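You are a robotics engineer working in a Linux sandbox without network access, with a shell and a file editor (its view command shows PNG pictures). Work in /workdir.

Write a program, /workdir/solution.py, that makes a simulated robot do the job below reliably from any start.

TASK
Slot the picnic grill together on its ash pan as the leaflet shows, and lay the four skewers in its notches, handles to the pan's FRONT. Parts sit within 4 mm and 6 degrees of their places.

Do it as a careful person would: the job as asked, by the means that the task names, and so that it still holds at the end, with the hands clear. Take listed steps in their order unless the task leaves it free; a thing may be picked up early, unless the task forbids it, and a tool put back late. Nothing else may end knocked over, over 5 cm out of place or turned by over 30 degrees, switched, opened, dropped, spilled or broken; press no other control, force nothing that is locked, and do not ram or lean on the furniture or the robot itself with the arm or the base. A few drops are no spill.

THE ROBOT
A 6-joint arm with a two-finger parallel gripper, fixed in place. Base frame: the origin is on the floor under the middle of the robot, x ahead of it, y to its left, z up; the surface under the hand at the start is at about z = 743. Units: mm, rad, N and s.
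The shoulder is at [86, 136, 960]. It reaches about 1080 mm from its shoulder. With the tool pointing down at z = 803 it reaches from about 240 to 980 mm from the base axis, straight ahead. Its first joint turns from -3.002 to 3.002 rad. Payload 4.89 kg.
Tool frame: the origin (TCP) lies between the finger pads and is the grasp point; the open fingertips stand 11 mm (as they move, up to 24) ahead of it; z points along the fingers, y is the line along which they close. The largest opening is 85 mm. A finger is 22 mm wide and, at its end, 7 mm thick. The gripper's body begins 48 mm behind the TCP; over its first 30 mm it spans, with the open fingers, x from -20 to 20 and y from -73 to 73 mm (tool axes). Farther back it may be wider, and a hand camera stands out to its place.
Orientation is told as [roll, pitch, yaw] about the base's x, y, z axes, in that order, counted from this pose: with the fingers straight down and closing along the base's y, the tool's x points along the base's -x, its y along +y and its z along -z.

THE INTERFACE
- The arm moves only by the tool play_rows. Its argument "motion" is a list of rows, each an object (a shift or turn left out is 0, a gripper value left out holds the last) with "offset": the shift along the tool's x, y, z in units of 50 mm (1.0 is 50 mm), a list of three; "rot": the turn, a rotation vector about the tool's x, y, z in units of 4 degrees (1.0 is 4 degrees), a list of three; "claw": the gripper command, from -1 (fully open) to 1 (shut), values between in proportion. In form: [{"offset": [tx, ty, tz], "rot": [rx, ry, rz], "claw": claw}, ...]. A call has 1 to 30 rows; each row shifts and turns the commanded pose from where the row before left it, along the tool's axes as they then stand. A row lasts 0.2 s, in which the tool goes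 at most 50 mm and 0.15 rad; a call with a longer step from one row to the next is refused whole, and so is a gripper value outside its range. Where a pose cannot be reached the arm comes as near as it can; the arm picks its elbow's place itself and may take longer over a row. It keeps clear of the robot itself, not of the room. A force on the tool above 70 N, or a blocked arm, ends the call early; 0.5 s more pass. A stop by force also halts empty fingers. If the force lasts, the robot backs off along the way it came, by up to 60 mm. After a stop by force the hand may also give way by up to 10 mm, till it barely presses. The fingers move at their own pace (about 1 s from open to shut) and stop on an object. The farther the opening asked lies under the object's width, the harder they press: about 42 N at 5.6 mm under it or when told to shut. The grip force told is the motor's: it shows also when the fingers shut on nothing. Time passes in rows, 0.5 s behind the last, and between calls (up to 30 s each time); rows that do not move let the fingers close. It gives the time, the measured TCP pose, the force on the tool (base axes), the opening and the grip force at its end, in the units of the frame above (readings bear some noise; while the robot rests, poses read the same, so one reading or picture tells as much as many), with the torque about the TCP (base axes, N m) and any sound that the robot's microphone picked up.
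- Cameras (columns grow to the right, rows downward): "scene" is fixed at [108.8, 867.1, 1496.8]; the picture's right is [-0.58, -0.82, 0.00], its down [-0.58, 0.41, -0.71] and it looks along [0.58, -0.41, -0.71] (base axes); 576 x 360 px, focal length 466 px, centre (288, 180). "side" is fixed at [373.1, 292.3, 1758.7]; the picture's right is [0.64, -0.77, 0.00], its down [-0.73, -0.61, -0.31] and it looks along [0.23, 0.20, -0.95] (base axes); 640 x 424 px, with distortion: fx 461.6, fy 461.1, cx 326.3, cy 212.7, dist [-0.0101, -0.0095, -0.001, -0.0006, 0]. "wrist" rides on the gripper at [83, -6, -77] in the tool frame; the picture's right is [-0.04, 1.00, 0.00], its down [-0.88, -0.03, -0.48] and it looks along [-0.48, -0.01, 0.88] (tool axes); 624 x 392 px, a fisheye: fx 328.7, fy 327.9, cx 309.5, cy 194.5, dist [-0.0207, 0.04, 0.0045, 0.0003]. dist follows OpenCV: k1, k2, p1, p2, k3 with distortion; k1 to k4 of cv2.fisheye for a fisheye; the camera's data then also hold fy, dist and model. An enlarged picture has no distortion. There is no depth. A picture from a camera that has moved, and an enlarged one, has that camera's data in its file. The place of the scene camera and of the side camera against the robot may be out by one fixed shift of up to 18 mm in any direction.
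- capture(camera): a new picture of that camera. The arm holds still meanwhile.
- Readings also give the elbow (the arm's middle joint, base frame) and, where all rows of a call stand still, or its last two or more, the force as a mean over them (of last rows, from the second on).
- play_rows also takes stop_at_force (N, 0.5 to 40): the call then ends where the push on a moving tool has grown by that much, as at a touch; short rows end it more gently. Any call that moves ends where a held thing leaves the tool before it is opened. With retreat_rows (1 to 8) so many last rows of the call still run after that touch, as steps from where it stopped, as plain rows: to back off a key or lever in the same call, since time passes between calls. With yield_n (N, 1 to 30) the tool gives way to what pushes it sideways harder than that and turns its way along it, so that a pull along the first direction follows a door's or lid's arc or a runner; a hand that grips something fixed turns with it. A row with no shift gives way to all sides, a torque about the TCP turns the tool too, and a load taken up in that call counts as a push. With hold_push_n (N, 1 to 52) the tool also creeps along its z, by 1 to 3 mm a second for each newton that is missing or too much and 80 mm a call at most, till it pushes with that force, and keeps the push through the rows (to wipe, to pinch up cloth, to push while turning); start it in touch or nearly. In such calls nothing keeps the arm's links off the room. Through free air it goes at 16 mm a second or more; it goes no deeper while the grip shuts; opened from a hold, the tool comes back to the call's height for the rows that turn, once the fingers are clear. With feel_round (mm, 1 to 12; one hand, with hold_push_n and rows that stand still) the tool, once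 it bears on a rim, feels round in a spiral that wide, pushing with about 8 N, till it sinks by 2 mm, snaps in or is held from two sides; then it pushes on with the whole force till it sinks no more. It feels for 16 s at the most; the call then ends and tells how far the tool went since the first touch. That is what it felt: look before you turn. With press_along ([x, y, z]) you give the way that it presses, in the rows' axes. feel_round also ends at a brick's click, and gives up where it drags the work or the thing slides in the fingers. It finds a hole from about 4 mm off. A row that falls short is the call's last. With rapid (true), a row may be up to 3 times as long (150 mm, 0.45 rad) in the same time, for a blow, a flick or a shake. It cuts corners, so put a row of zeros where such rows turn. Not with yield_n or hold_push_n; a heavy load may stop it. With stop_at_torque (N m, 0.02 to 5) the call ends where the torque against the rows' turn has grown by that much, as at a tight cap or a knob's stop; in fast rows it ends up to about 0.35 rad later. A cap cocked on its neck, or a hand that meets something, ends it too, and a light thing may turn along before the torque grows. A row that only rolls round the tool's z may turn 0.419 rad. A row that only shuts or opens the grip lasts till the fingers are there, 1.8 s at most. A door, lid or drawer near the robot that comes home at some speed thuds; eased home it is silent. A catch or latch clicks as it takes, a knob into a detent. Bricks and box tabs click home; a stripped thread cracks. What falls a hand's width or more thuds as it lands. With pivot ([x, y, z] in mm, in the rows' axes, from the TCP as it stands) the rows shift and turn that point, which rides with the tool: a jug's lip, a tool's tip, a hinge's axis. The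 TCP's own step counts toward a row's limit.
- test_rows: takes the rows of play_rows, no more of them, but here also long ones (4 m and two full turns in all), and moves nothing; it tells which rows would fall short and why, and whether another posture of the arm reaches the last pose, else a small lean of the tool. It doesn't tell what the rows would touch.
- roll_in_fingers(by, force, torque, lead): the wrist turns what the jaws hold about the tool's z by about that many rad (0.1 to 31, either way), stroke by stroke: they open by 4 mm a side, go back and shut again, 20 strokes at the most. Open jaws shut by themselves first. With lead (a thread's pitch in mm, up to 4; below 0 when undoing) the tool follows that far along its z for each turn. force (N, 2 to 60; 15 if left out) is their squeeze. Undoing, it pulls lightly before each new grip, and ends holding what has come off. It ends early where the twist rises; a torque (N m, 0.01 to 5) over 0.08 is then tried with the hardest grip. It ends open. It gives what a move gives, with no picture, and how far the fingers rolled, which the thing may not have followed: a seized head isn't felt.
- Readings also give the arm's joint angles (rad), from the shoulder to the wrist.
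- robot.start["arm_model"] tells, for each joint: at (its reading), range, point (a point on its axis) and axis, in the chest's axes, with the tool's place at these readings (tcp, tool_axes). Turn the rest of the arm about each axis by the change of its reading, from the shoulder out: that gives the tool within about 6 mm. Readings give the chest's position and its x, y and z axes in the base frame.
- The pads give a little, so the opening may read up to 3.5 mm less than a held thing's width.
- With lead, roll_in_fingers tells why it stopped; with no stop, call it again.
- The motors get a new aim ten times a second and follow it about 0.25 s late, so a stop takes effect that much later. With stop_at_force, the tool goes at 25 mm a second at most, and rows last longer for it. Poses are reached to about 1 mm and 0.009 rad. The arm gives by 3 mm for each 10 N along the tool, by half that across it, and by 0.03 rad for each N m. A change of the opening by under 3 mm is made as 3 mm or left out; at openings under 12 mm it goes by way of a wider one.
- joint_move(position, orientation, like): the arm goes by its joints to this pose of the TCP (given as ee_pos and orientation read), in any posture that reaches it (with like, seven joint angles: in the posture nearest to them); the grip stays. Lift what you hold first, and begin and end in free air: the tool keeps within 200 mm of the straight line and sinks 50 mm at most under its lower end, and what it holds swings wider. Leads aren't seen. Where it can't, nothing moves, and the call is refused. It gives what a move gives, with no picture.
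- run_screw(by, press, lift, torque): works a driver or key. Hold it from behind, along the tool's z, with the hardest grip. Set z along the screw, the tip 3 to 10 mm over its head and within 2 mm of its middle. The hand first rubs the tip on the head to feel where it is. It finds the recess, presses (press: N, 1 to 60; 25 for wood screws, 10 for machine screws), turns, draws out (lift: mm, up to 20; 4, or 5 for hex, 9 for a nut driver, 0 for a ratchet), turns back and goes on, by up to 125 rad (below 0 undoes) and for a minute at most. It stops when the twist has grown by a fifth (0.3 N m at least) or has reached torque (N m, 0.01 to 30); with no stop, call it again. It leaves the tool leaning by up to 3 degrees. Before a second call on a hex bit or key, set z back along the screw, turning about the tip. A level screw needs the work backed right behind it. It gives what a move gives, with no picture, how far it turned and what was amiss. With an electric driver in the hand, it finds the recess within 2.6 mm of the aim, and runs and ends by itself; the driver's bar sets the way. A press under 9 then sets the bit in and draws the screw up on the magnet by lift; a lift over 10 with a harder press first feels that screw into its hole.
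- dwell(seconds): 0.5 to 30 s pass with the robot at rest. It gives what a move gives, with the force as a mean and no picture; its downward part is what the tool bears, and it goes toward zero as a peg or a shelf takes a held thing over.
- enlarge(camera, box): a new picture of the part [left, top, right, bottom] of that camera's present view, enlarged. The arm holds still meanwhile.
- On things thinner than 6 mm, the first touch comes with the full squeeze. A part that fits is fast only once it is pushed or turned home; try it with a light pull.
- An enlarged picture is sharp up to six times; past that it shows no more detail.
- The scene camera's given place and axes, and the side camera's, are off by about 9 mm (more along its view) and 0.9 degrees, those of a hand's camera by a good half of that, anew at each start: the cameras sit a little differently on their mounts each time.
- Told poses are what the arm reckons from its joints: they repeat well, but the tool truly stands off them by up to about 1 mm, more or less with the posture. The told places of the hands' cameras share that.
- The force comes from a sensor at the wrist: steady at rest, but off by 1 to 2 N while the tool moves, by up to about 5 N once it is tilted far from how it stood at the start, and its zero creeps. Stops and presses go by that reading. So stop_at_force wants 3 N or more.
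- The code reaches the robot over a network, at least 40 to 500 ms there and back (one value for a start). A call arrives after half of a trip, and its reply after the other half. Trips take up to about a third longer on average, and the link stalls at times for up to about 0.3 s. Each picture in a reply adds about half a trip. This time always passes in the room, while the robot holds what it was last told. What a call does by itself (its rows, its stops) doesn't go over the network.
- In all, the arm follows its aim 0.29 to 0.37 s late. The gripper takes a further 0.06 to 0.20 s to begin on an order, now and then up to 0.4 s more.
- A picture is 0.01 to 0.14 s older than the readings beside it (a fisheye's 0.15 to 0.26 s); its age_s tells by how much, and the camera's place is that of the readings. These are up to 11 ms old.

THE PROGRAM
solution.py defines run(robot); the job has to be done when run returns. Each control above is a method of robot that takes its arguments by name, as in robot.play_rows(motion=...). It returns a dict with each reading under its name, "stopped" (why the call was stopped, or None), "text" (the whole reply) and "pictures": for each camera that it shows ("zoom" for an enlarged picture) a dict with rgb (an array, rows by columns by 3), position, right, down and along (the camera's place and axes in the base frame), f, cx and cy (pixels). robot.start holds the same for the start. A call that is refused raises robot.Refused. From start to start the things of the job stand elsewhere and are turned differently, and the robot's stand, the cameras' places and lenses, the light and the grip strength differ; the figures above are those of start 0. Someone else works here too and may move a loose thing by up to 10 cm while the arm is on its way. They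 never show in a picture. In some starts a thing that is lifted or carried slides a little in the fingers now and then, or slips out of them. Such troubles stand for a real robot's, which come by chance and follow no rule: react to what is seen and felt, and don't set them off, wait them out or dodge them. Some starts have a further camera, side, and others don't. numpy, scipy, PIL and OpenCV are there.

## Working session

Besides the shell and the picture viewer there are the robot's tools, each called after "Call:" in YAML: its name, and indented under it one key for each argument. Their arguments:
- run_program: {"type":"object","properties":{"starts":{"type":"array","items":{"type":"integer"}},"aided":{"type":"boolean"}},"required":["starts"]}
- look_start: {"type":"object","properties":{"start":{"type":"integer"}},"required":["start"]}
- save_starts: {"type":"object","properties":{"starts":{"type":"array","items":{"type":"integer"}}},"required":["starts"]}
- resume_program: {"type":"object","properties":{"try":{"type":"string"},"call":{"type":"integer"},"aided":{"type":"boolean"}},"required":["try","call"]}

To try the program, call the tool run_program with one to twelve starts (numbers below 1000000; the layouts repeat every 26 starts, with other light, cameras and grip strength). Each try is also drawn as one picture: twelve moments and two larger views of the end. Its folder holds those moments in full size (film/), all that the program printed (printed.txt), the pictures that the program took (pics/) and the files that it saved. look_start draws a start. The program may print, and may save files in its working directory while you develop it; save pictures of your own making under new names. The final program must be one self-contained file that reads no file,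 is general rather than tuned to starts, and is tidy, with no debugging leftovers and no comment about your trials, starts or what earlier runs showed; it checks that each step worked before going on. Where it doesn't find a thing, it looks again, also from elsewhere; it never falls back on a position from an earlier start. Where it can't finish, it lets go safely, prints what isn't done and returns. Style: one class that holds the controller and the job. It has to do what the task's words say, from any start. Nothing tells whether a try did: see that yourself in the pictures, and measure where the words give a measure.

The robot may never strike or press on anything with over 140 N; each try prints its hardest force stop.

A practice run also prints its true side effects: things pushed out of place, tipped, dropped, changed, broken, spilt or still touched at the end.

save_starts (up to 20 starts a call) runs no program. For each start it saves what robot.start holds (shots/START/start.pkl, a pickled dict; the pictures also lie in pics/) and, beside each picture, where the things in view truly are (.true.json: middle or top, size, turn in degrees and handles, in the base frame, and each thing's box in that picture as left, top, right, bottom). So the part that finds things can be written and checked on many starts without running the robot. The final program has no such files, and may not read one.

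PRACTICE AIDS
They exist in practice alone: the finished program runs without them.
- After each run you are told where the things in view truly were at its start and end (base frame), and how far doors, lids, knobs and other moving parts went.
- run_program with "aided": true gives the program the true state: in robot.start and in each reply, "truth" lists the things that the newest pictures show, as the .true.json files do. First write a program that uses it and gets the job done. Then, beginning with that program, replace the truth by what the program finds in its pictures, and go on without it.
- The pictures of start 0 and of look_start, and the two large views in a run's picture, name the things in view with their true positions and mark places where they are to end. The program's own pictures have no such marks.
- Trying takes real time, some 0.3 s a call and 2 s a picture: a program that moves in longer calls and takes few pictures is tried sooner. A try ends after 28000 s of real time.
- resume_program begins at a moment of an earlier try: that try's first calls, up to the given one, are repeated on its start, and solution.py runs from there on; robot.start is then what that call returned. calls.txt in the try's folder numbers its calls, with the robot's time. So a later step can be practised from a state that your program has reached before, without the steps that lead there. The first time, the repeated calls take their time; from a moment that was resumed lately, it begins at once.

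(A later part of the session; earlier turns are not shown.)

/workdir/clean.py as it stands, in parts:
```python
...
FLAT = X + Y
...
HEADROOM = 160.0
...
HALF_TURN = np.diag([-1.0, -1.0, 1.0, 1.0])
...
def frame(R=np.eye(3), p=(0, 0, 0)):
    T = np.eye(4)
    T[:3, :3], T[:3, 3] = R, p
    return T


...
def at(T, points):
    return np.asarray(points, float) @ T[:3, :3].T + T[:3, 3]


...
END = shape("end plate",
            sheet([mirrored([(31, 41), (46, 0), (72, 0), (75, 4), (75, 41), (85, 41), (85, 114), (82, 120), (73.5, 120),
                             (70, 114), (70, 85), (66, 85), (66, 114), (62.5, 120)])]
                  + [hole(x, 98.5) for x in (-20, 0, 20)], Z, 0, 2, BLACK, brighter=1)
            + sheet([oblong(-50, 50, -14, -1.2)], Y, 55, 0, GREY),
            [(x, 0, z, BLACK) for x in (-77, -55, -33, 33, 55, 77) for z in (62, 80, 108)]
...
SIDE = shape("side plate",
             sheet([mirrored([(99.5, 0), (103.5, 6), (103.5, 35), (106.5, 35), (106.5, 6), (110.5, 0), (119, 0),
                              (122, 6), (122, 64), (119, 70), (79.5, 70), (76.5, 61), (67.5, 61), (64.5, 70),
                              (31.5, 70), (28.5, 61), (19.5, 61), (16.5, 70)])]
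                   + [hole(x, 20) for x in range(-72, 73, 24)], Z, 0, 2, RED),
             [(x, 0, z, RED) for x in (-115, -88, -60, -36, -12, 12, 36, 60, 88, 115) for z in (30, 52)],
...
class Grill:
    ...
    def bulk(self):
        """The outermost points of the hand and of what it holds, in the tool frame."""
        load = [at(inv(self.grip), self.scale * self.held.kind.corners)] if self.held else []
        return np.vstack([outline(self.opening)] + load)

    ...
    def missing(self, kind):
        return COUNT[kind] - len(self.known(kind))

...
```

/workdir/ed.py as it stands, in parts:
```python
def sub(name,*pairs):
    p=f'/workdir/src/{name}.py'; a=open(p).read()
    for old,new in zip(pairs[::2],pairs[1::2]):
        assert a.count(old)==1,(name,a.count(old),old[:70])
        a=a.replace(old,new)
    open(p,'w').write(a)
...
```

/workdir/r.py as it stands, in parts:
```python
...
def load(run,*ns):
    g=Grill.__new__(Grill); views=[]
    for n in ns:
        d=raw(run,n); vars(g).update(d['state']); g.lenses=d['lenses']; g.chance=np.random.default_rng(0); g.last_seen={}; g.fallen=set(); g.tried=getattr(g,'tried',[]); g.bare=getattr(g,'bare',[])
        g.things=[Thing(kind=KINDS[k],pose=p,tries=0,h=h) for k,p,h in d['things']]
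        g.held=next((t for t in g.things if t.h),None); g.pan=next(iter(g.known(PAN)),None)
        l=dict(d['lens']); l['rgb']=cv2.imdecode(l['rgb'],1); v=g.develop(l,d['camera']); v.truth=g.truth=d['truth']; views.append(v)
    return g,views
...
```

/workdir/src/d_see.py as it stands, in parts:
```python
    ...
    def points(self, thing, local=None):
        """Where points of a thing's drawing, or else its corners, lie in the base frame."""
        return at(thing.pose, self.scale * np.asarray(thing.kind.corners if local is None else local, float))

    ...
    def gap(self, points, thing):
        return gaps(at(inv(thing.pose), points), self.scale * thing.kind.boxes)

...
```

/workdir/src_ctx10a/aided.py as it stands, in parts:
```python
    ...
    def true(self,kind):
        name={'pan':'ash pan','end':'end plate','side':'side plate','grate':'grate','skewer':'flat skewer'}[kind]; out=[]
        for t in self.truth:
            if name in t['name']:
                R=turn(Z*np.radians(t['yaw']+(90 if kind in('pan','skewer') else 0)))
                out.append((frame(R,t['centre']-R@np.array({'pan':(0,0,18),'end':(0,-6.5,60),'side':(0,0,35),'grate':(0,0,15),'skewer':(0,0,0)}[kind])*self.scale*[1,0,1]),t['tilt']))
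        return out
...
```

```bash
cd /workdir && cat src/e_look.py src/z_debug.py; cat s.sh
```

```text
    # ------------------------------------------------------------------ looking round

    def shoot(self, points, camera="wrist"):
        """A view of these points, enlarged."""
        lens = self.lenses[camera]
        size = np.array(lens["rgb"].shape[1::-1])
        told = self.tool @ self.mount if camera == "wrist" else camera_frame(lens)
        uv = pixels(lens, at(inv(told @ self.camera_error[camera]), points))
        low = np.clip(uv.min(0) - 15, 0, size - 80)
        high = np.clip(uv.max(0) + 15, low + 80, size)
        reply = self.robot.enlarge(camera=camera, box=[int(v) for v in (*low, *high)])
        return self.develop(reply["pictures"]["zoom"], camera)

    def stand(self, eye, target, floor):
        """A tool pose that puts the hand's camera at the eye, or as near as may be, looking at the target."""
        sight, bulk, roll = unit(self.mount[:3, :3] @ [0, -0.1, 1]), self.bulk(), self.posture(self.tool)[1]
        for _ in range(40):
            R = Rotation.align_vectors([unit(target - eye)], [sight])[0].as_matrix()
            options = []
            for axes in R @ turn(np.outer(np.radians(range(0, 360, 10)), sight)):
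                pose, slant = frame(axes, eye - axes @ self.mount[:3, 3]), np.arccos(-axes[2, 2])
                pose[2, 3] += max(0, self.table + floor - at(pose, bulk)[:, 2].min())
                if slant < 0.9 and self.spare(pose) > 15:
                    options.append((3 * slant ** 2 + 0.3 * abs(self.posture(pose)[1] - roll), pose))
            if options:
                return min(options, key=lambda option: option[0])[1]
            eye = eye + 20 * unit(self.shoulder + 520 * unit((target - self.shoulder) * FLAT + 100 * Y) + 200 * Z - eye)
        raise RuntimeError("there is no place to look from")

    def look(self, points, *offsets, floor=HEADROOM + 15):
        """Views of the points from the hand, with its camera at these offsets from their middle."""
        middle, views = (points.min(0) + points.max(0)) / 2, []
        for offset in offsets:
            self.travel(self.stand(middle + offset, middle, floor))
            if not self.held:
                self.fingers(85)
            views.append(self.shoot(points))
        return views

    def region(self, spot, half):
        x, y = spot[:2]
        return corners([(x - half, x + half), (y - half, y + half), (self.table + 20, self.table + 50)])

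    def colours_at(self, view, points):
        uv = pixels(view.lens, at(inv(self.eye(view)), points)).astype(np.float32)
        return cv2.remap(view.lens["rgb"], uv[None], None, cv2.INTER_LINEAR, borderMode=cv2.BORDER_REPLICATE)[0]

    def calibrate(self, spot):
        """Measures the hand camera's true place roughly on the grate at this spot. Gives the views, if they served."""
        offsets = (-140, 0, 360), (0, 150, 170), (40, 0, 220), (-150, -30, 160)
        views = self.look(self.region(spot, 105), *offsets, floor=70)
        grate, matches = None, []
        for view in views:
            self.things = []
            for found in self.find(GRATE, [view], 1, 0.4):
                grate = grate or found
                if found.pose[:3, 0] @ grate.pose[:3, 0] < 0:
                    found.pose = found.pose @ HALF_TURN
                self.fit(found, [view])
                matches += [SimpleNamespace(**{**vars(match), "thing": grate})
                            for match in self.matches([found], [view], 1.2)]
        if len(matches) >= 3:
            self.things = [grate]
            self.adjust(views, self.solve([grate], matches, camera="wrist", scatter=20))
            if self.fit(grate, views, ()) > 0.7 and abs(self.scale - 1) < 0.15:
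                self.right_end = grate.pose[1, 3] - 175
                self.tint["wrist"] = hue(self.colours_at(views[0], self.points(grate, GRATE.faces[:, :3])))
                return views
        self.things, self.scale, self.camera_error["wrist"] = [], 1.0, np.eye(4)
        return []

    def adjust(self, views, moved=0.0):
        """Refines the hand camera's place, the kit's scale and the heights of table and board on the known things."""
        for reach in (3, 2, 1.5):
            matches = self.matches(self.things, views, reach)
            moved = self.solve(self.things, matches, camera="wrist", moved=moved, scatter=0.8)
        self.board = self.known(GRATE)[0].pose[2, 3]
        self.table = self.pan.pose[2, 3] if self.pan else self.board - 9

    def enlist(self, camera):
        """Measures a fixed camera's true place on the known things, so that it can watch what the hand holds."""
        groups = [self.known(PAN), self.known(GRATE), self.known(END) + self.known(SIDE)]
        pairs = [(thing, view) for group in groups if group
                 for view in [self.shoot(np.vstack([self.points(thing) for thing in group]), camera)]
                 for thing in group]
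        self.camera_error[camera], moved = inv(self.best_move(pairs, pairs[0][1].told, [0.012] * 3 + [14] * 3)), 0.0
        for reach in (5, 4, 3, 2, 2):
            matches = [match for thing, view in pairs for match in self.matches([thing], [view], reach)]
            moved = self.solve(self.things, matches, [1e-6] * 6, camera, moved)
        if sum(match.close.sum() for match in matches) > 0.35 * sum(len(match.seen) for match in matches) + 20:
            self.watchers.append(camera)

    def missing(self, kind):
        return COUNT[kind] - len(self.known(kind))

    def search(self, kinds, hint, patience=12):
        """Looks for the missing things of these kinds, ever farther from the hint. Gives the views that showed any."""
        grid, album = corners([(480, 640, 800), range(-200, 901, 180), [self.table]]), []
        grid = grid[self.on_bench(grid) & (grid[:, 1] > self.right_end)]
        for spot in [hint, *sorted(grid, key=lambda spot: np.linalg.norm((spot - hint) * (2, 1, 0)))][:patience]:
            if not any(self.missing(kind) for kind in kinds):
                break
            views = self.look(self.region(spot, 140), *AROUND)
            if [thing for kind in kinds for thing in self.find(kind, views, self.missing(kind), CONVINCING[kind])]:
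                album += views
        return album

    def find_kit(self):
        """Finds the grate, the pan and the plates. Gives the views that show them."""
        for x in (660, 580, 740):
            views = [self.look(self.region((x, y), 280), (-140, 0, 480))[0] for y in (600, 300, 0)]
            grates = self.find(GRATE, views[1:], 1, 0.3)
            if grates and (album := self.calibrate(grates[0].pose[:3, 3])):
                break
        else:
            raise RuntimeError("the grate wasn't found")
        spot = self.things[0].pose[:3, 3]
        for kinds in ([PAN], [SIDE, END]):
            spot = spot + 330 * Y
            for rough in self.find(kinds[0], views, 1, 0.25):
                self.things.remove(rough)
                spot = rough.pose[:3, 3] + (END in kinds) * 70 * Y
            album += self.search(kinds, spot, 4 if self.pan else 12)
            if not self.known(PAN):
                raise RuntimeError("the ash pan wasn't found")
            self.pan = self.known(PAN)[0]
        plates = [plate.pose for plate in self.known(END) + self.known(SIDE)]
        if not plates:
            raise RuntimeError("the plates weren't found")
        spot = np.mean(plates, 0)[:3, 3] * FLAT + self.table * Z
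        self.rack = Thing(kind=RACK, pose=frame(turn(Z * np.arctan2(plates[0][1, 0], plates[0][0, 0])), spot))
        self.last_seen = {END: spot, SIDE: spot}
        return album

    def survey(self):
        """Finds the things of the job, and calibrates the cameras on them."""
        album = self.find_kit()
        self.adjust(album)
        grate, = self.known(GRATE)
        self.last_seen[SKEWER] = grate.pose[:3, 3] - 135 * self.away(grate)
        self.adjust(album + self.search([SKEWER], self.last_seen[SKEWER], 2))
        self.find_bare()
        self.find_front()
        self.travel(self.home)
        for camera in sorted(self.lenses.keys() - {"wrist"}):
            self.enlist(camera)

    def away(self, grate):
        """The level direction across the grate that leads away from the pan."""
        return unit(grate.pose[:3, 1] * FLAT) * np.sign(grate.pose[:3, 1] @ (grate.pose - self.pan.pose)[:3, 3])

    def find_bare(self):
        """Notes the places beside the board where there is bare table for a skewer to be laid on."""
        grate, = self.known(GRATE)
        away = self.away(grate)
        spot = (grate.pose[:3, 3] + 128 * away) * FLAT + self.table * Z
        beside = frame(np.stack([np.cross(Z, away), -away, Z], 1), spot)
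        view, = self.look(at(beside, corners([(-140, 140), (-40, 40), [0]])), (-30, 150, 330))
        for place in (shifted(beside, -18 * away), shifted(beside, 18 * away)):
            colours = self.colours_at(view, at(place, corners([range(-140, 140, 2), range(-20, 20, 2), [0]])))
            patches = np.log(1 + colours.reshape(28, 5, 4, 5, 3).mean((1, 3)))
            if max(abs(np.diff(patches, axis=axis)).max() for axis in (0, 1)) < 0.15:
                self.bare.append(shifted(place, 12 * Z))

    def find_front(self):
        """Turns the pan's frame so that its x points away from the lettered wall."""
        if self.pan.pose[0, 0] < 0:
            self.pan.pose = self.pan.pose @ HALF_TURN
        wall = self.points(self.pan, corners([[-89.5], np.linspace(-54, 54, 216), np.linspace(4.5, 9, 4)]))
        for offset in ((-170, 0, 190), (-200, 60, 170), (-140, -60, 200)):
            view, = self.look(wall, self.pan.pose[:3, :3] @ offset, floor=80)
            light = self.colours_at(view, wall).mean(1).reshape(3, -1, 4)
            left, middle, right = abs(np.diff(light, axis=1)).mean((1, 2))
            if middle > left + right:
                return
        self.pan.pose = self.pan.pose @ HALF_TURN

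    def confirm(self, thing, views, sure=False):
        """Fits a known thing to new views. One that they don't show is forgotten, unless it is sure to be there."""
        before = thing.pose
        self.fit(thing, views, (12, 8, 5))
        self.best_fit(thing, [before, thing.pose], views)
        if self.settle(thing, views) > CONVINCING[thing.kind] - 0.1 and self.apart(thing) or sure:
            return True
        thing.pose = before
        self.forget(thing)
        return False

    def forget(self, thing):
        """Gives up what is known of a thing's pose, so that it is searched for anew."""
        self.things.remove(thing)
        self.last_seen[thing.kind] = self.points(thing, thing.kind.middle)
        self.fallen |= {thing.kind} & SEATS.keys()

    def locate(self, thing):
        """Looks closely at a thing from two places where little hides it. Tells whether it is still there."""
        across = unit(np.cross(Z, thing.pose[:3, 0]))
        edges, middle = self.points(thing, thing.kind.edges[:, :3]), self.points(thing, thing.kind.middle)
        others = [other for other in self.things if other is not thing]
        offsets = {side: 255 * Z - 40 * X + side * across for side in (-220, -140, -80, 80, 140, 220)}
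        merit = {side: 1 - self.covered(edges, middle + offset, others).mean()
                 - abs(offset[1] + 30) / 1500 - abs(side) / 3000 for side, offset in offsets.items()}
        pairs = [(a, b) for a in offsets for b in offsets if b - a > 130]
        sides = max(pairs, key=lambda pair: merit[pair[0]] + merit[pair[1]])
        there = self.confirm(thing, self.look(self.points(thing), *(offsets[side] for side in sides)))
        if not there or np.linalg.norm(self.points(thing, thing.kind.middle) - middle) > 4:
            for other in self.loose(thing.kind):
                if other is not thing:
                    self.forget(other)
            self.search([thing.kind], middle, 1)
        return there

    def review_rack(self):
        """Looks at where the rack is and how the plates on it stand now."""
        spot = self.rack.pose[:3, 3]
        views = self.look(self.region(spot, 175), *AROUND)
        for kind in (SIDE, END):
            for plate in self.loose(kind):
                if np.linalg.norm((plate.pose[:3, 3] - spot) * FLAT) < 150:
                    self.confirm(plate, views)
            self.find(kind, views, self.missing(kind), CONVINCING[kind])
        if self.rack not in self.things:
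            self.things.append(self.rack)
        self.follow([self.rack], views)
        self.confirm(self.rack, views)

    def over_pan(self, point):
        return (abs(at(inv(self.pan.pose), point)[:2]) < self.scale * np.array([90, 125])).all()

    def on_pan(self):
        return [thing for thing in self.things
                if thing not in (self.pan, self.held) and self.over_pan(self.points(thing, thing.kind.middle))]

    def grill_stands(self, views):
        """Whether the views show the grill where it was last seen, as far as they show it at all."""
        return self.agreement([self.pan] + self.on_pan(), views, 0.5) > -5

    def inspect(self, kind):
        """Looks at the grill: where the pan is now, and the things of this kind that are on it."""
        on_pan, grill = self.on_pan(), corners([(-140, 100), (-135, 135), (0, 110)])
        for _ in range(3):
            views = self.look(self.points(self.pan, grill), (-170, -200, 290), (0, 0, 330))
            if self.grill_stands(views) or not self.follow([self.pan] + on_pan, views):
                break
        before = self.pan.pose
        if not self.confirm(self.pan, views, self.grill_stands(views)):
            self.search([PAN], before[:3, 3])
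            if not self.known(PAN):
                raise RuntimeError("the ash pan can't be seen any more")
            self.pan = self.known(PAN)[0]
            self.pan.pose = min((self.pan.pose @ twin for twin in PAN.twins), key=lambda pose: angle(pose, before))
        for thing in on_pan:
            thing.pose = self.pan.pose @ inv(before) @ thing.pose
        for thing in on_pan:
            if thing.kind is kind:
                self.confirm(thing, views)

    def showing(self, thing):
        """Nearby tool poses in which a fixed camera has a good sight of the held thing; the best first."""
        options, middle, bulk = [], self.points(thing, thing.kind.middle), self.bulk()
        for camera, yaw, slant in product(self.watchers, (0, -0.5, 0.5, -1, 1), (0, -0.25, 0.25, -0.5, 0.5)):
            pose = about(middle, Z * yaw) @ about(middle, thing.pose[:3, 0] * slant) @ self.tool
            if yaw or slant:
                pose[2, 3] += max(0, self.table + HEADROOM - at(pose, bulk)[:, 2].min())
            ray = unit(self.lenses[camera]["position"] - middle)
            facing = abs(ray @ pose[:3, 1])
            wrist = at(pose, -self.hand_length * Z)
            arm = np.vstack([np.linspace(at(pose, -150 * Z), wrist, 4), np.linspace(wrist, self.elbow, 8)]) - middle
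            beside = np.linalg.norm(np.cross(arm, ray), axis=1).min()
            if self.spare(pose) > 15 and pose[0, 2] > -0.55:
                cost = abs(yaw) + abs(slant) + 8 * max(0, 0.45 - facing) + max(0, 130 - beside) / 40
                options.append((cost, camera, pose))
        return [option[1:] for option in sorted(options, key=lambda option: option[0])]

    def check_grip(self):
        """Measures how the held thing sits in the fingers now."""
        thing = self.held
        for camera, pose in self.showing(thing)[:9:3]:
            if angle(pose, self.tool) > 0.05 and not self.travel(pose):
                return
            views = [self.shoot(self.points(thing), camera)]
            if thing.kind in (GRATE, SKEWER):
                views.append(self.shoot(self.points(thing)))
            expected = self.points(thing)
            slides = [frame(turn(Y * swing), -drop * self.tool[2, :3] * (X + Z))
                      for swing, drop in product((0, -0.12, 0.12, -0.3, 0.3, -0.55, 0.55), (0, 9))]
            slides.append(self.best_move([*product([thing], views)], self.tool, [0, 0.5, 0, 10, 0, 14]))
            poses = [self.tool @ slide @ inv(self.grip) for slide in slides]
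            support = self.best_fit(thing, poses, views, (8, 5, 3, 2), [0.003, 0.15, 0.003, 10, 0.3, 10])
            slide = inv(self.tool) @ thing.pose @ self.grip
            slid = np.linalg.norm(self.points(thing) - expected, axis=1).max() > 2.5
            if support > (0.48 if slid else 0.35):
                if slid:
                    self.grip = self.grip @ inv(frame(turn(twist(slide) * Y), slide[:3, 3] * (X + Z)))
                return
            thing.pose = self.tool @ inv(self.grip)


# ---- practice only
import pickle, time, traceback
LOG = open("log.txt", "w", buffering=1)
STATE = Thing(t=0, n=0, calls=0, truth=[], depth=0, quiet=0, reply={})
def log(*a):
    print(f"{STATE.t:.0f}#{STATE.calls}", *a, file=LOG)
def fm(v, d=1):
    return "[" + " ".join(f"{x:.{d}f}" for x in v) + "]"
def terr(g, th):
    c = g.points(th, th.kind.middle)
    l = [t for t in STATE.truth if {'skewer': 'flat skewer'}.get(th.kind.name, th.kind.name) in t['name']]
    o = f"{th.kind.name[:3]} s{getattr(th, 'support', 0):.2f} t{np.degrees(np.arccos(np.clip(th.pose[2, 2], -1, 1))):.0f}"
    if not l: return o + " @" + fm(c, 0)
    t = min(l, key=lambda t: np.linalg.norm(c - t['centre'])); per = 360 if th.kind in (END, SKEWER) else 180
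    dy = (np.degrees(np.arctan2(th.pose[1, 0], th.pose[0, 0])) - t['yaw'] - (90 if th.kind in (PAN, SKEWER, RACK) else 0) + per / 2) % per - per / 2
    return o + f"/{t['tilt']} e{fm(c - t['centre'])} y{dy:.1f}"
def wrap(name, after=None, quiet=False):
    f = getattr(Grill, name)
    def w(g, *a, **k):
        t0 = time.process_time(); r = f(g, *a, **k); dt = time.process_time() - t0
        try: m = after(g, r, *a)
        except Exception as e: m = "dbgerr " + repr(e)
        if m is not None: log(name, m, f"cpu{dt:.0f}" if dt > 8 else "")
        return r
    setattr(Grill, name, w)
def dump(g, view, points, camera="wrist"):
    STATE.n += 1
    lens = dict(view.lens); lens["rgb"] = cv2.imencode(".png", lens["rgb"])[1]
    st = {k: v for k, v in vars(g).items() if k not in ("robot", "lenses", "things", "pan", "rack", "held", "last_seen", "chance", "fallen")}
    pickle.dump(dict(lens=lens, camera=camera, state=st, truth=STATE.truth, call=STATE.calls,
                     lenses={c: {k: v for k, v in l.items() if k != "rgb"} for c, l in g.lenses.items()},
                     things=[(t.kind.name, t.pose, t is g.held) for t in g.things]), open(f"v{STATE.n:03d}.pkl", "wb"))
def seat_err(g, th):
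    E = min((inv(s) @ th.pose @ tw for s in g.seats(th.kind) for tw in th.kind.twins), key=lambda E: np.linalg.norm(E[:3, 3]) + angle(E, np.eye(4)))
    return f"seat{fm(E[:3, 3])} a{np.degrees(angle(E, np.eye(4))):.1f}" if np.linalg.norm(E[:3, 3]) < 50 else ""
wrap("shoot", dump)
wrap("find", lambda g, r, kind, views, *a: f"v{STATE.n} {kind.name} " + "; ".join(terr(g, t) for t in r))
wrap("calibrate", lambda g, r, *a: f"{bool(r)} scale {g.scale:.3f} table {g.table:.1f} " + "; ".join(terr(g, t) for t in g.things)
     + str([(round(t['size'][0] / 270, 3), t['foot_top_z'][0]) for t in STATE.truth if 'ash' in t['name']]))
wrap("enlist", lambda g, r, c: f"v{STATE.n} {c} {c in g.watchers} {fm(g.camera_error[c][:3, 3])} {fm(np.degrees(twist(g.camera_error[c])))}")
wrap("find_front", lambda g, r: f"v{STATE.n} {fm(g.pan.pose[:3, 0], 2)} {fm(g.pan.pose[:3, 3])}")
wrap("confirm", lambda g, r, th, *v: f"v{STATE.n} {r} {terr(g, th)} {seat_err(g, th) if th.kind in SEATS else ''}")
wrap("take", lambda g, r, p: f"{p.thing.kind.name} {r} cost {p.cost:.1f} G{fm(p.grip[:3, 3], 0)} z{fm(p.grip[:3, 2], 2)} lean {lean(p.thing.pose):.2f} to {lean(p.pose):.2f} goal {lean(p.goal):.2f} open {p.opening:.0f} spare {g.spare(p.pose @ p.grip):.0f} "
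     f"off{fm((inv(p.pose @ p.grip) @ g.tool)[:3, 3])} w{g.width} g{STATE.reply.get('gripper_force')} F{fm(g.force)}")
wrap("fingers", lambda g, r, o: f"shut {g.width}" if o == 0 and not 1.7 < g.width < 2.4 and not g.held else None)
wrap("lift", lambda g, r, p: None if r else f"{r} F{fm(g.force)}")
wrap("ease_out", lambda g, r, away, push: f"v{STATE.n} head {np.degrees(np.arcsin(np.cross(away, push)[2])):.0f} turned {np.degrees(r):.1f} " + terr(g, g.known(GRATE)[0]) + fm(g.tool[:3, 3]) + f" w{g.width}"
     + str({t['name'][-5:]: (t['centre'][:2], t['yaw']) for t in STATE.truth if 'board' in t['name'] or 'grate' in t['name']}))
wrap("grill_stands", lambda g, r, v: None if r else f"v{STATE.n} {r}")
wrap("find_bare", lambda g, r: str(len(g.bare)))
wrap("effort", lambda g, r, th, *a: f"{r:.1f}" if not g.on_pan() or g.missing(END) < 0 else None)
wrap("strain", lambda g, r, *a: fm(r[0]) + fm(r[1], 2) + fm(g.tool[:3, 3]) if g.held and g.held.kind is not SKEWER else None)
Grill.force = property(lambda g: g.wrench[0])
import sys
wrap("plan", lambda g, r, th, *a: None if r or sys._getframe(2).f_code.co_name == "effort" else f"NONE {len(a)} {terr(g, th)}")
wrap("drag", lambda g, r, p: f"cost {p.cost:.1f} by {fm((p.goal - p.pose)[:3, 3], 0)}")
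wrap("check_grip", lambda g, r: f"v{STATE.n} " + (f"{terr(g, g.held)} G{fm(g.grip[:3, 3])} z{fm(g.grip[:3, 2], 2)}" if g.held else "lost"))
wrap("put", lambda g, r, p: f"{r} left{fm((g.tool - p.goal @ g.grip)[:3, 3])} F{fm(g.force)} held {bool(g.held)}")
wrap("travel", lambda g, r, goal, *a: None if r else f"STOP {fm((g.tool - goal)[:3, 3], 0)} F{fm(g.force)}")
wrap("feel", lambda g, r, goal, *a: None if r or np.linalg.norm((g.tool - goal)[:3, 3]) < 9 else f"STOP {fm((g.tool - goal)[:3, 3], 0)} F{fm(g.force)} M{STATE.reply.get('moment')}")
wrap("nudge", lambda g, r, *a: fm(g.tool[:3, 3]))
for name in ("draw_rack",):
    wrap(name, lambda g, r, *a: str(r))
KNOWN = ('t', 'ee_pos', 'orientation', 'wrist_force', 'moment', 'width', 'gripper_force', 'joint angles', 'elbow', 'chest position', 'chest axes', 'mean force', "joints allow a turn about the tool's z of", 'stops so far')
def run(robot):
    class W:
        start, Refused = robot.start, robot.Refused
        def __getattr__(s, n):
            def call(**k):
                o = getattr(robot, n)(**k); STATE.calls += 1
                STATE.t = o.get('t', STATE.t)
                if o.get('truth') and n == 'enlarge': STATE.truth = o['truth']
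                if n != 'enlarge':
                    STATE.reply = o
                    ex = [l[:110] for l in o['text'].split('\n') if l.split(':')[0] not in KNOWN and "row's line" not in l]
                    if ex: log('!!', ex, o['ee_pos'])
                return o
            return call
    g = Grill(W())
    try: g.job()
    except Exception: log(traceback.format_exc()); print(traceback.format_exc()[-600:])
    if robot.start.get('truth'):
        pickle.dump(STATE.truth, open("end.pkl", "wb"))
    import resource; log("END cpu", round(time.process_time()), "mem", resource.getrusage(0).ru_maxrss // 1000)
date; N=$(ls runs | tail -1 | cut -c1-3); python3 fin.py $N | cut -c1-150; for f in runs/${N}_*/log.txt; do grep -H "False\|!!\|STOP\|NONE\|draw_rack\|drag\|lost" $f | grep -v "row 1[0-9]: the held" | head -12 | cut -c15-150; echo -n "$(grep -H ease_out $f | wc -l | grep -v ^0)"; grep -H ease_out $f | tail -1 | cut -c14-220; done
```

```bash
cd /workdir && cat runs/058_start436/log.txt | cut -c1-190 | head -70; ls runs | tail -12
```

```text
10#6 find v3 grate gra s0.92 t1/0 e[4.8 -0.2 2.1] y0.2 
36#19 find v7 grate gra s0.95 t0/0 e[4.3 -1.3 5.5] y0.2 
36#19 find v7 grate gra s0.91 t0/0 e[0.2 -3.3 4.3] y0.4 
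36#19 find v7 grate gra s0.93 t0/0 e[-4.1 -4.0 1.6] y0.2 
36#19 find v7 grate gra s0.88 t0/0 e[2.9 -0.7 5.1] y0.3 
36#19 calibrate True scale 1.011 table 730.1 gra s0.96 t0/0 e[-0.3 0.3 -0.7] y0.1[(1.011, 731.0)] 
36#19 find v7 ash pan ash s0.53 t0/0 e[0.2 0.7 -1.7] y-0.4 
53#26 find v10 ash pan ash s0.68 t0/0 e[-0.0 0.6 -1.5] y-0.5 
53#26 find v10 side plate sid s0.73 t1/0 e[0.4 -0.2 -0.3] y0.4 
70#32 find v13 side plate sid s0.82 t0/0 e[-0.3 0.3 -0.9] y-0.5; sid s0.61 t0/0 e[-0.1 0.3 -0.9] y0.2 
70#32 find v13 end plate end s0.66 t3/3 e[0.7 0.3 -1.0] y-0.4; end s0.78 t2/2 e[0.8 0.2 -0.5] y-0.3 
92#38 find v16 skewer ske s0.81 t0/0 e[-0.5 -0.0 -0.2] y0.3; ske s0.82 t0/0 e[-0.5 0.1 -0.3] y0.3; ske s0.73 t0/0 e[-0.4 -0.1 -0.0] y0.3; ske s0.76 t0/0 e[-0.3 -0.2 0.1] y0.3 cpu11
106#40 find_bare 2 
113#43 find_front v18 [0.99 0.17 -0.00] [622.0 383.5 730.9] 
118#48 enlist v21 scene True [12.6 14.6 -11.2] [-0.1 0.2 -0.1] 
118#51 enlist v24 side True [10.9 -6.7 7.8] [0.4 0.1 0.0] 
118#51 effort 0.4 
118#51 effort 0.4 
118#51 effort 0.4 
118#51 effort 0.4 
134#56 confirm v26 True end s0.76 t2/2 e[0.6 0.1 -0.2] y-0.2  
152#64 take end plate True cost 0.4 G[0 0 93] z[0.18 0.00 -0.98] lean 0.03 to -0.00 goal -0.00 open 22 spare 27 off[2.4 -0.2 0.2] w1.9 g18.2 F[-0.1 -0.7 0.2] 
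153#65 strain [0.1 -1.2 -0.2][0.04 -0.20 -0.06][552.1 775.9 833.0] 
154#66 strain [-0.4 -1.4 -0.1][0.00 -0.19 -0.09][552.0 776.0 833.0] 
161#68 strain [-0.3 -0.4 -2.6][0.08 -0.05 0.02][553.5 775.7 867.2] 
194#76 check_grip v28 end s0.85 t18/18 e[-0.2 0.4 -0.3] y-0.3 G[24.0 0.0 110.4] z[-0.01 0.00 -1.00] 
212#81 put True left[-0.1 -0.1 0.5] F[-0.1 -0.4 -2.6] held True 
225#89 confirm v30 True ash s0.64 t0/0 e[0.2 0.8 -0.9] y-0.4  
225#89 confirm v30 True end s0.64 t0/0 e[0.6 0.0 -0.6] y0.0 seat[0.3 0.4 -0.1] a0.5 
236#93 confirm v32 False end s0.16 t3/90 e[-7.2 67.3 24.5] y-0.3  
248#99 find v35 end plate end s0.49 t90/90 e[0.4 0.5 -1.1] y-0.6 
266#105 confirm v38 False sid s0.11 t0/86 e[-2.1 12.2 9.4] y6.6  
266#105 confirm v38 False sid s0.31 t0/90 e[-1.0 9.3 9.4] y7.3  
266#105 find v38 side plate sid s0.81 t86/86 e[-0.2 0.3 -0.6] y0.4; sid s0.77 t90/90 e[0.2 -0.1 -0.4] y0.2 
266#105 confirm v38 True end s0.53 t90/90 e[0.6 0.4 -1.3] y-0.5  
266#105 find v38 end plate  
266#105 confirm v38 True pla s0.72 t0/0 e[0.4 0.1 0.9] y-0.3  
281#109 confirm v40 True end s0.46 t90/90 e[0.3 0.4 -0.5] y-0.5  
281#109 plan NONE 1 end s0.46 t90/90 e[0.3 0.4 -0.5] y-0.5 
313#110 fingers shut 0.0 
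328#114 fingers shut 0.0 
330#115 !! ['heard: thud, thud, thud'] [443.2, 608.6, 839.9]
330#115 drag cost 7.8 by [-133 -17 0] 
343#121 confirm v42 True ash s0.66 t0/0 e[0.0 0.6 -1.0] y-0.4  
343#121 confirm v42 True end s0.68 t0/0 e[0.4 -0.1 -0.8] y-0.2 seat[0.1 0.2 -0.2] a0.2 
354#127 find v45 end plate  cpu11
378#133 find v48 end plate  cpu10
402#139 find v51 end plate  cpu9
426#145 find v54 end plate  cpu10
451#151 find v57 end plate  cpu12
479#157 find v60 end plate  cpu13
507#164 find v63 end plate  cpu11
537#171 find v66 end plate  cpu9
560#177 find v69 end plate  cpu11
584#183 find v72 end plate  cpu11
608#189 find v75 end plate  cpu11
637#195 find v78 end plate  cpu10
664#202 find v81 end plate  cpu11
688#208 find v84 end plate  cpu10
712#214 find v87 end plate  cpu10
737#220 find v90 end plate  cpu10
762#226 find v93 end plate  cpu10
787#232 find v96 end plate  cpu11
815#239 find v99 end plate  cpu10
844#246 find v102 end plate  cpu9
867#252 find v105 end plate  cpu11
890#258 find v108 end plate  cpu11
914#264 find v111 end plate  cpu11
943#270 find v114 end plate  cpu11
970#277 find v117 end plate  cpu10
057_start429
057_start430
057_start431
057_start440
058_start425
058_start432
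058_start433
058_start435
058_start436
058_start437
058_start439
058_start441
```

```bash
cd /workdir && grep -n "take\|!!\|STOP\|put\|check_grip\|effort" runs/057_start431/log.txt | cut -c1-190 | head -30; cat ed.py mk.py chk.py
```

```text
17:118#52 effort 0.1 
18:118#52 effort 0.2 
19:118#52 effort 2.6 
20:118#52 effort 2.6 
22:154#65 take end plate True cost 0.5 G[0 0 98] z[0.35 0.00 -0.94] lean 0.03 to -0.00 goal 0.00 open 22 spare 34 off[-0.8 0.3 -0.0] w1.9 g18.7 F[-0.1 -0.4 1.2] 
27:199#80 check_grip v28 end s0.83 t14/14 e[-0.8 0.5 -0.4] y0.3 G[-0.4 0.0 99.7] z[0.34 0.00 -0.94] 
28:201#81 !! ['heard: thud', 'stopped in row 4: the held thing left the tool; the commanded pose is now the measured one'] [707.8, 359.8, 1006.5]
29:201#81 travel STOP [-2 -7 108] F[0.6 -0.5 0.3] 
30:201#81 put False left[-1.8 -7.4 157.6] F[0.6 -0.5 0.3] held False 
39:242#100 effort 2.9 
40:242#100 effort 3.0 
41:242#100 effort 3.9 
43:252#104 effort 2.9 
44:252#104 effort 3.0 
45:252#104 effort 3.9 
46:270#111 take end plate True cost 0.1 G[0 0 98] z[0.00 0.00 -1.00] lean 0.58 to 0.58 goal 0.00 open 22 spare 261 off[0.6 -0.1 0.4] w1.9 g19.1 F[1.6 -0.1 0.3] 
49:308#122 check_grip v40 end s0.85 t15/14 e[-0.6 0.8 -0.7] y-0.5 G[-0.6 0.0 97.9] z[0.00 0.00 -1.00] 
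50:312#123 !! ['heard: thud', 'stopped in row 15: the held thing left the tool; the commanded pose is now the measured one'] [708.7, 365.5, 1004.9]
51:312#123 travel STOP [-1 -2 108] F[0.8 -0.3 0.4] 
52:312#123 put False left[-0.8 -1.6 157.9] F[0.8 -0.3 0.4] held False 
53:313#124 !! ['heard: thud'] [708.8, 365.3, 1004.8]
58:392#154 take end plate True cost 0.2 G[0 0 98] z[0.18 0.00 -0.98] lean 0.03 to 0.00 goal 0.00 open 22 spare 69 off[0.1 -0.4 -0.4] w1.9 g18.2 F[0.6 -0.8 0.3] 
62:432#166 check_grip v52 end s0.83 t14/14 e[-0.3 0.2 -1.3] y0.4 G[-0.1 0.0 98.7] z[0.18 0.00 -0.98] 
63:446#170 put True left[0.7 -0.5 -0.1] F[0.5 0.0 -1.8] held True 
def sub(name,*pairs):
    p=f'/workdir/src/{name}.py'; a=open(p).read()
    for old,new in zip(pairs[::2],pairs[1::2]):
        assert a.count(old)==1,(name,a.count(old),old[:70])
        a=a.replace(old,new)
    open(p,'w').write(a)
def method(name,meth,text):
    import re
    p=f'/workdir/src/{name}.py'; a=open(p).read()
    m=re.search(rf'    def {meth}\(.*?(?=\n    def |\n    # ---|\n\ndef |\Z)',a,re.S); assert m,meth
    open(p,'w').write(a[:m.start()]+text.strip('\n')+('\n' if text else '')+a[m.end()+(0 if text else 1):])
import sys
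s=''.join(open(f'src/{n}.py').read() for n in ('a_head','b_shapes','c_arm','d_see','e_look','f_job'))
import re
s=re.sub(r'\n{4,}','\n\n\n',s); s=re.sub(r'\n\n\n(    (def|#))',r'\n\n\1',s)
open('clean.py','w').write(s)
if 'clean' not in sys.argv: s+=open('src/z_debug.py').read()
for a in sys.argv[1:]:
    if a.endswith('.py'): s+=open(a).read()
open('solution.py','w').write(s); compile(s,'solution.py','exec')
# seat errors from the "truly, at the end" numbers: start, pan x y z yaw, then end side end side grate 4 skewers as x y z
import sys,numpy as np
EXP={'e':[(0,y,46) for y in(98.5,-98.5)],'s':[(x,0,71) for x in(68,-68)],'g':[(0,0,56)],'k':[(-22,y,98) for y in(72,24,-24,-72)]}
for l in sys.stdin:
    v=np.array(l.split(),float); o=v[1:4]; a=np.radians((v[4]+180)%180-90); P=(v[5:].reshape(-1,3)-o)@np.array([[np.cos(a),-np.sin(a),0],[np.sin(a),np.cos(a),0],[0,0,1]])
    Q=np.array([min(EXP[k],key=lambda q:np.linalg.norm(p-q)) for k,p in zip('esesgkkkk',P)]); s=(P*Q).sum()/(Q*Q).sum(); E=P-s*Q; n=np.linalg.norm(E,axis=1)
    print(int(v[0]),'seats',len({tuple(q) for q in Q}),'scale %.3f max %.1f'%(s,n.max()),'esesgkkkk'[n.argmax()],E[n.argmax()].round(1))
```

```bash
cd /workdir && python3 - <<'E'
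import json,glob,collections,numpy as np
names=collections.Counter(); rows=[]
for d in sorted(glob.glob('shots/*'),key=lambda s:int(s.split('/')[1])):
    T={}
    for f in glob.glob(d+'/**/*.true.json',recursive=True):
        j=json.load(open(f)); j=j if isinstance(j,list) else j.get('things',j)
        for t in j: T[(t['name'],tuple(np.round(t.get('centre',[0,0,0]))))]=t
    pan=[t for t in T.values() if 'ash' in t['name']]
    if not pan: continue
    for t in T.values():
        names[t['name']]+=1
        if not any(k in t['name'] for k in ('plate','skewer','grate','ash')):
            rows.append((d[6:],t['name'],np.round(np.array(t['centre'])-pan[0]['centre']).tolist(),t['size']))
print(names)
seen=collections.Counter()
for r in rows:
    seen[r[1]]+=1
    if seen[r[1]]<5: print(r)
E
grep -n "def gap" -A4 src/d_see.py; grep -n "def points" -A4 src/d_see.py; grep -n "def on_bench" -A8 src/d_see.py; grep -n HEADROOM src/[a-f]_*.py
```

```text
Counter({'flat skewer': 212, 'black end plate': 106, 'red side plate': 106, 'steel ash pan': 53, 'fire grate': 53, 'skewer board': 34, 'plate rack': 6, 'picnic grill leaflet': 4})
('8', 'picnic grill leaflet', [331.0, 23.0, 115.0], [420.0, 193.0, 265.0])
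('22', 'picnic grill leaflet', [332.0, -36.0, 114.0], [420.0, 193.0, 265.0])
('25', 'picnic grill leaflet', [351.0, 27.0, 114.0], [420.0, 193.0, 265.0])
('1011', 'picnic grill leaflet', [337.0, 25.0, 115.0], [420.0, 193.0, 265.0])
262:    def gap(self, points, thing):
263-        return gaps(at(inv(thing.pose), points), self.scale * thing.kind.boxes)
264-
265-    def apart(self, thing):
266-        """Whether the thing is another than the known ones of its kind."""
76:    def points(self, thing, local=None):
77-        """Where points of a thing's drawing, or else its corners, lie in the base frame."""
78-        return at(thing.pose, self.scale * np.asarray(thing.kind.corners if local is None else local, float))
79-
80-    def covered(self, points, eye, things):
326:    def on_bench(self, points):
327-        """Which points lie ahead of the robot and, once the pan is known, in one row with it."""
328-        depth = 280 if self.fallen else 220
329-        rows = [abs(points[:, 0] - pan.pose[0, 3]) < depth + abs(points[:, 1] - pan.pose[1, 3]) / 4
330-                for pan in self.known(PAN)]
331-        return np.all([points[:, 0] > 300, np.hypot(points[:, 0], points[:, 1]) < 1160, *rows], axis=0)
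332-
333-    def find(self, kind, views, count=1, least=0.4):
334-        """Searches the views for up to count things of a kind that aren't known yet, and adds them to those known."""
src/a_head.py:13:HEADROOM = 160.0
src/c_arm.py:114:        up, over = (np.r_[p[:2], max(p[2], self.table + HEADROOM + extra - lowest)] for p in (a, b))
src/e_look.py:31:    def look(self, points, *offsets, floor=HEADROOM + 15):
src/e_look.py:265:                pose[2, 3] += max(0, self.table + HEADROOM - at(pose, bulk)[:, 2].min())
```

```bash
cd /workdir && cp -r src src_ctx11a && python3 - <<'E'
import ed
ed.sub('c_arm',
'''    def travel(self, goal, extra=0):
        """Moves up, across above all the things, and down to the goal. Tells whether it got there.
''','''    def headroom(self, a, b):
        """The height at which to cross between two points. A load goes no higher than the things on its way need."""
        if not self.held or self.missing(END) or self.missing(SIDE):
            return self.table + HEADROOM
        way = np.linspace(a, b, 12) * FLAT + (self.table + 50) * Z
        near = [thing for thing in self.things if thing is not self.held and self.gap(way, thing).min() < 165]
        return 40 + max(self.points(thing)[:, 2].max() for thing in [self.pan] + near)

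    def travel(self, goal, extra=0):
        """Moves up, across above the things, and down to the goal. Tells whether it got there.
''',
'''max(p[2], self.table + HEADROOM + extra - lowest)] for p in (a, b))''',
'''max(p[2], self.headroom(a, b) + extra - lowest)] for p in (a, b))''')
ed.sub('e_look','''        options, middle, bulk = [], self.points(thing, thing.kind.middle), self.bulk()
''','''        options, middle, bulk = [], self.points(thing, thing.kind.middle), self.bulk()
        floor = self.headroom(middle, middle)
''','''max(0, self.table + HEADROOM - at(pose, bulk)[:, 2].min())
            ray''','''max(0, floor - at(pose, bulk)[:, 2].min())
            ray''')
ed.sub('b_shapes','''SEATS = {END: [frame(p=(0, 105, 4)), HALF_TURN @ frame(p=(0, 105, 4))],''',
'''SEATS = {END: [HALF_TURN @ frame(p=(0, 105, 4)), frame(p=(0, 105, 4))],''')
E
grep -n "SEATS\|seats(" src/d_see.py; sed -n 255,348p src/d_see.py; for f in runs/05[678]_*/log.txt; do echo -n "$(echo $f | cut -c6-17) "; grep "take end" $f | head -3 | awk '{printf "%s sp%s | ", $7, $23}'; echo; done
```

```text
            layer[:, :len(edges)] = (heading * (8 / np.pi) + 8.5).astype(int) % 8
            u, v = (np.clip(w + 0.5, 0, side - 1).astype(int) for w, side in zip((u, v), view.hidden.shape[::-1]))
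            for colour in set(colours):
                k = colours == colour
                total += worth[self.distances(view, colour)[0][layer[:, k], v[:, k], u[:, k]]].sum(1)
        return total / len(local) / len(views)

    def gap(self, points, thing):
        return gaps(at(inv(thing.pose), points), self.scale * thing.kind.boxes)

    def apart(self, thing):
        """Whether the thing is another than the known ones of its kind."""
        faces, near = self.points(thing, thing.kind.faces[:, :3]), 2 if thing.kind is SKEWER else 8
        return all((self.gap(faces, other) < near).mean() < 0.5
                   for other in self.known(thing.kind) if other is not thing)

    def candidates(self, kind, views):
        """The poses that suit the views best, by a random search from coarse to fine."""
        rounds, wobble = (5, 0.008) if kind in self.fallen else (1, 0.002)
        poses = np.concatenate([self.guesses(kind, view, 30000 // len(views)) for view in views * rounds])
        middle = self.scale * kind.middle
        plate = [0.015, wobble, 0.008, 1.2, 0.8, 0.8]
        spread = {PAN: [0, 0, 0.008, 1, 1, 0], END: plate, SIDE: plate, GRATE: [wobble, wobble, 0.008, 1, 1, 1],
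                  SKEWER: [0, 0.006, 0.008, 1.2, 0.8, 0.8]}[kind]
        for blur, keep, tries in ((5, 300, 20), (4, 150, 30), (3, 80, 40), (2.5, 50, 50), (2, 40, 50), (2, 12, 0)):
            centres = poses[:, :3, :3] @ middle + poses[:, :3, 3]
            likely = self.on_bench(centres) & (centres[:, 2] > self.table - 3)
            likely &= (poses[:, 2, 2] > 0) | (kind is not GRATE)
            for thing in self.known(kind):
                likely &= self.gap(centres, thing) > 5
            if not likely.any():
                return []
            order = np.nonzero(likely)[0][np.argsort(-self.likeness(kind, poses[likely], views, blur))]
            cells = np.rint(np.c_[centres[order] / (12 if tries else 20), 3 * poses[order, 2, 2]])
            poses = poses[order[np.sort(np.unique(cells, axis=0, return_index=True)[1])[:keep]]]
            if tries:
                size = (len(poses) * tries, 6)
                jog = blur * self.chance.normal(size=size) * (self.chance.random(size) < 0.5) * spread
                poses = np.concatenate([poses, np.repeat(poses, tries, 0) @ moves(jog, middle)])
        return poses

    def best_move(self, pairs, base, spread):
        """The move in the base's frame, about as large as the spread, after which things suit their views best."""
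        best = np.eye(4)[None]
        for blur, share, count in ((12, 1.0, 12000), (8, 0.3, 150), (5, 0.1, 150), (3, 0.03, 100)):
            jogs = share * self.chance.normal(size=(count * len(best), 6)) * spread
            best = np.concatenate([best, np.repeat(best, count, 0) @ moves(jogs)])
            merit = sum(self.likeness(thing.kind, base @ best @ inv(base) @ thing.pose, [view], blur)
                        for thing, view in pairs)
            best = best[np.argsort(-merit)[:20]]
        return best[0]

    def follow(self, group, views):
        """Slides things together to where the views show them clearly better. Tells whether there is such a place."""
        poses, before = [thing.pose for thing in group], self.agreement(group, views, 0.3)
        move = poses[0] @ self.best_move([*product(group, views)], poses[0], [0, 0, 0.12, 55, 55, 0]) @ inv(poses[0])
        for thing in group:
            thing.pose = move @ thing.pose
        if self.agreement(group, views, 0.3) > 1.2 * max(before, 0) + 15:
            return True
        for thing, pose in zip(group, poses):
            thing.pose = pose
        return False

    def agreement(self, things, views, share):
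        """By how many the edges that the views show of these things exceed a share of those in sight."""
        return sum(len(match.found) - share * len(match.seen) for match in self.matches(things, views, 2.5))

    def known(self, kind):
        return [thing for thing in self.things if thing.kind is kind]

    def on_bench(self, points):
        """Which points lie ahead of the robot and, once the pan is known, in one row with it."""
        depth = 280 if self.fallen else 220
        rows = [abs(points[:, 0] - pan.pose[0, 3]) < depth + abs(points[:, 1] - pan.pose[1, 3]) / 4
                for pan in self.known(PAN)]
        return np.all([points[:, 0] > 300, np.hypot(points[:, 0], points[:, 1]) < 1160, *rows], axis=0)

    def find(self, kind, views, count=1, least=0.4):
        """Searches the views for up to count things of a kind that aren't known yet, and adds them to those known."""
        found, blanks = [], 0
        while len(found) < count and blanks < 2 + 2 * (kind in self.fallen):
            poses = self.candidates(kind, [*map(self.remainder, views)])
            things = [Thing(kind=kind, pose=pose, tries=0) for pose in poses]
            things = [thing for thing in things if self.fit(thing, views, (5, 3, 2)) > least / 2 and self.apart(thing)]
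            things = [thing for thing in sorted(things, key=lambda thing: -thing.evidence)[:4]
                      if self.settle(thing, views) > least and self.apart(thing)]
            if things:
                found.append(max(things, key=lambda thing: thing.evidence))
                self.things.append(found[-1])
            else:
                blanks += 1
        return found

056_start330 0.5 sp39 | 0.2 sp66 | 
056_start417 1.2 sp19 | 0.8 sp32 | 3.3 sp10 | 
056_start418 0.2 sp69 | 0.1 sp96 | 
056_start419 1.0 sp17 | 0.2 sp67 | 
056_start421 1.2 sp21 | 0.3 sp42 | 
056_start422 1.1 sp29 | 0.2 sp61 | 
056_start423 0.2 sp81 | 0.1 sp88 | 
056_start424 0.3 sp46 | 0.1 sp81 | 
057_start425 0.5 sp97 | 0.1 sp109 | 
057_start426 0.3 sp38 | 0.1 sp90 | 
057_start427 1.5 sp48 | 0.2 sp68 | 
057_start428 0.2 sp90 | 0.4 sp29 | 
057_start429 0.2 sp57 | 0.1 sp71 | 
057_start430 1.3 sp13 | 0.8 sp24 | 4.7 sp8 | 
057_start431 0.5 sp34 | 0.1 sp261 | 0.2 sp69 | 
057_start440 4.4 sp7 | 0.7 sp19 | 
058_start425 0.3 sp66 | 0.1 sp110 | 
058_start432 0.2 sp59 | 0.1 sp83 | 
058_start433 0.3 sp39 | 0.1 sp66 | 
058_start435 0.1 sp139 | 0.1 sp187 | 
058_start436 0.4 sp27 | 
058_start437 0.5 sp50 | 0.2 sp63 | 
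058_start439 0.3 sp95 | 0.1 sp150 | 
058_start441 0.2 sp54 | 0.1 sp235 | 0.1 sp79 | 
```

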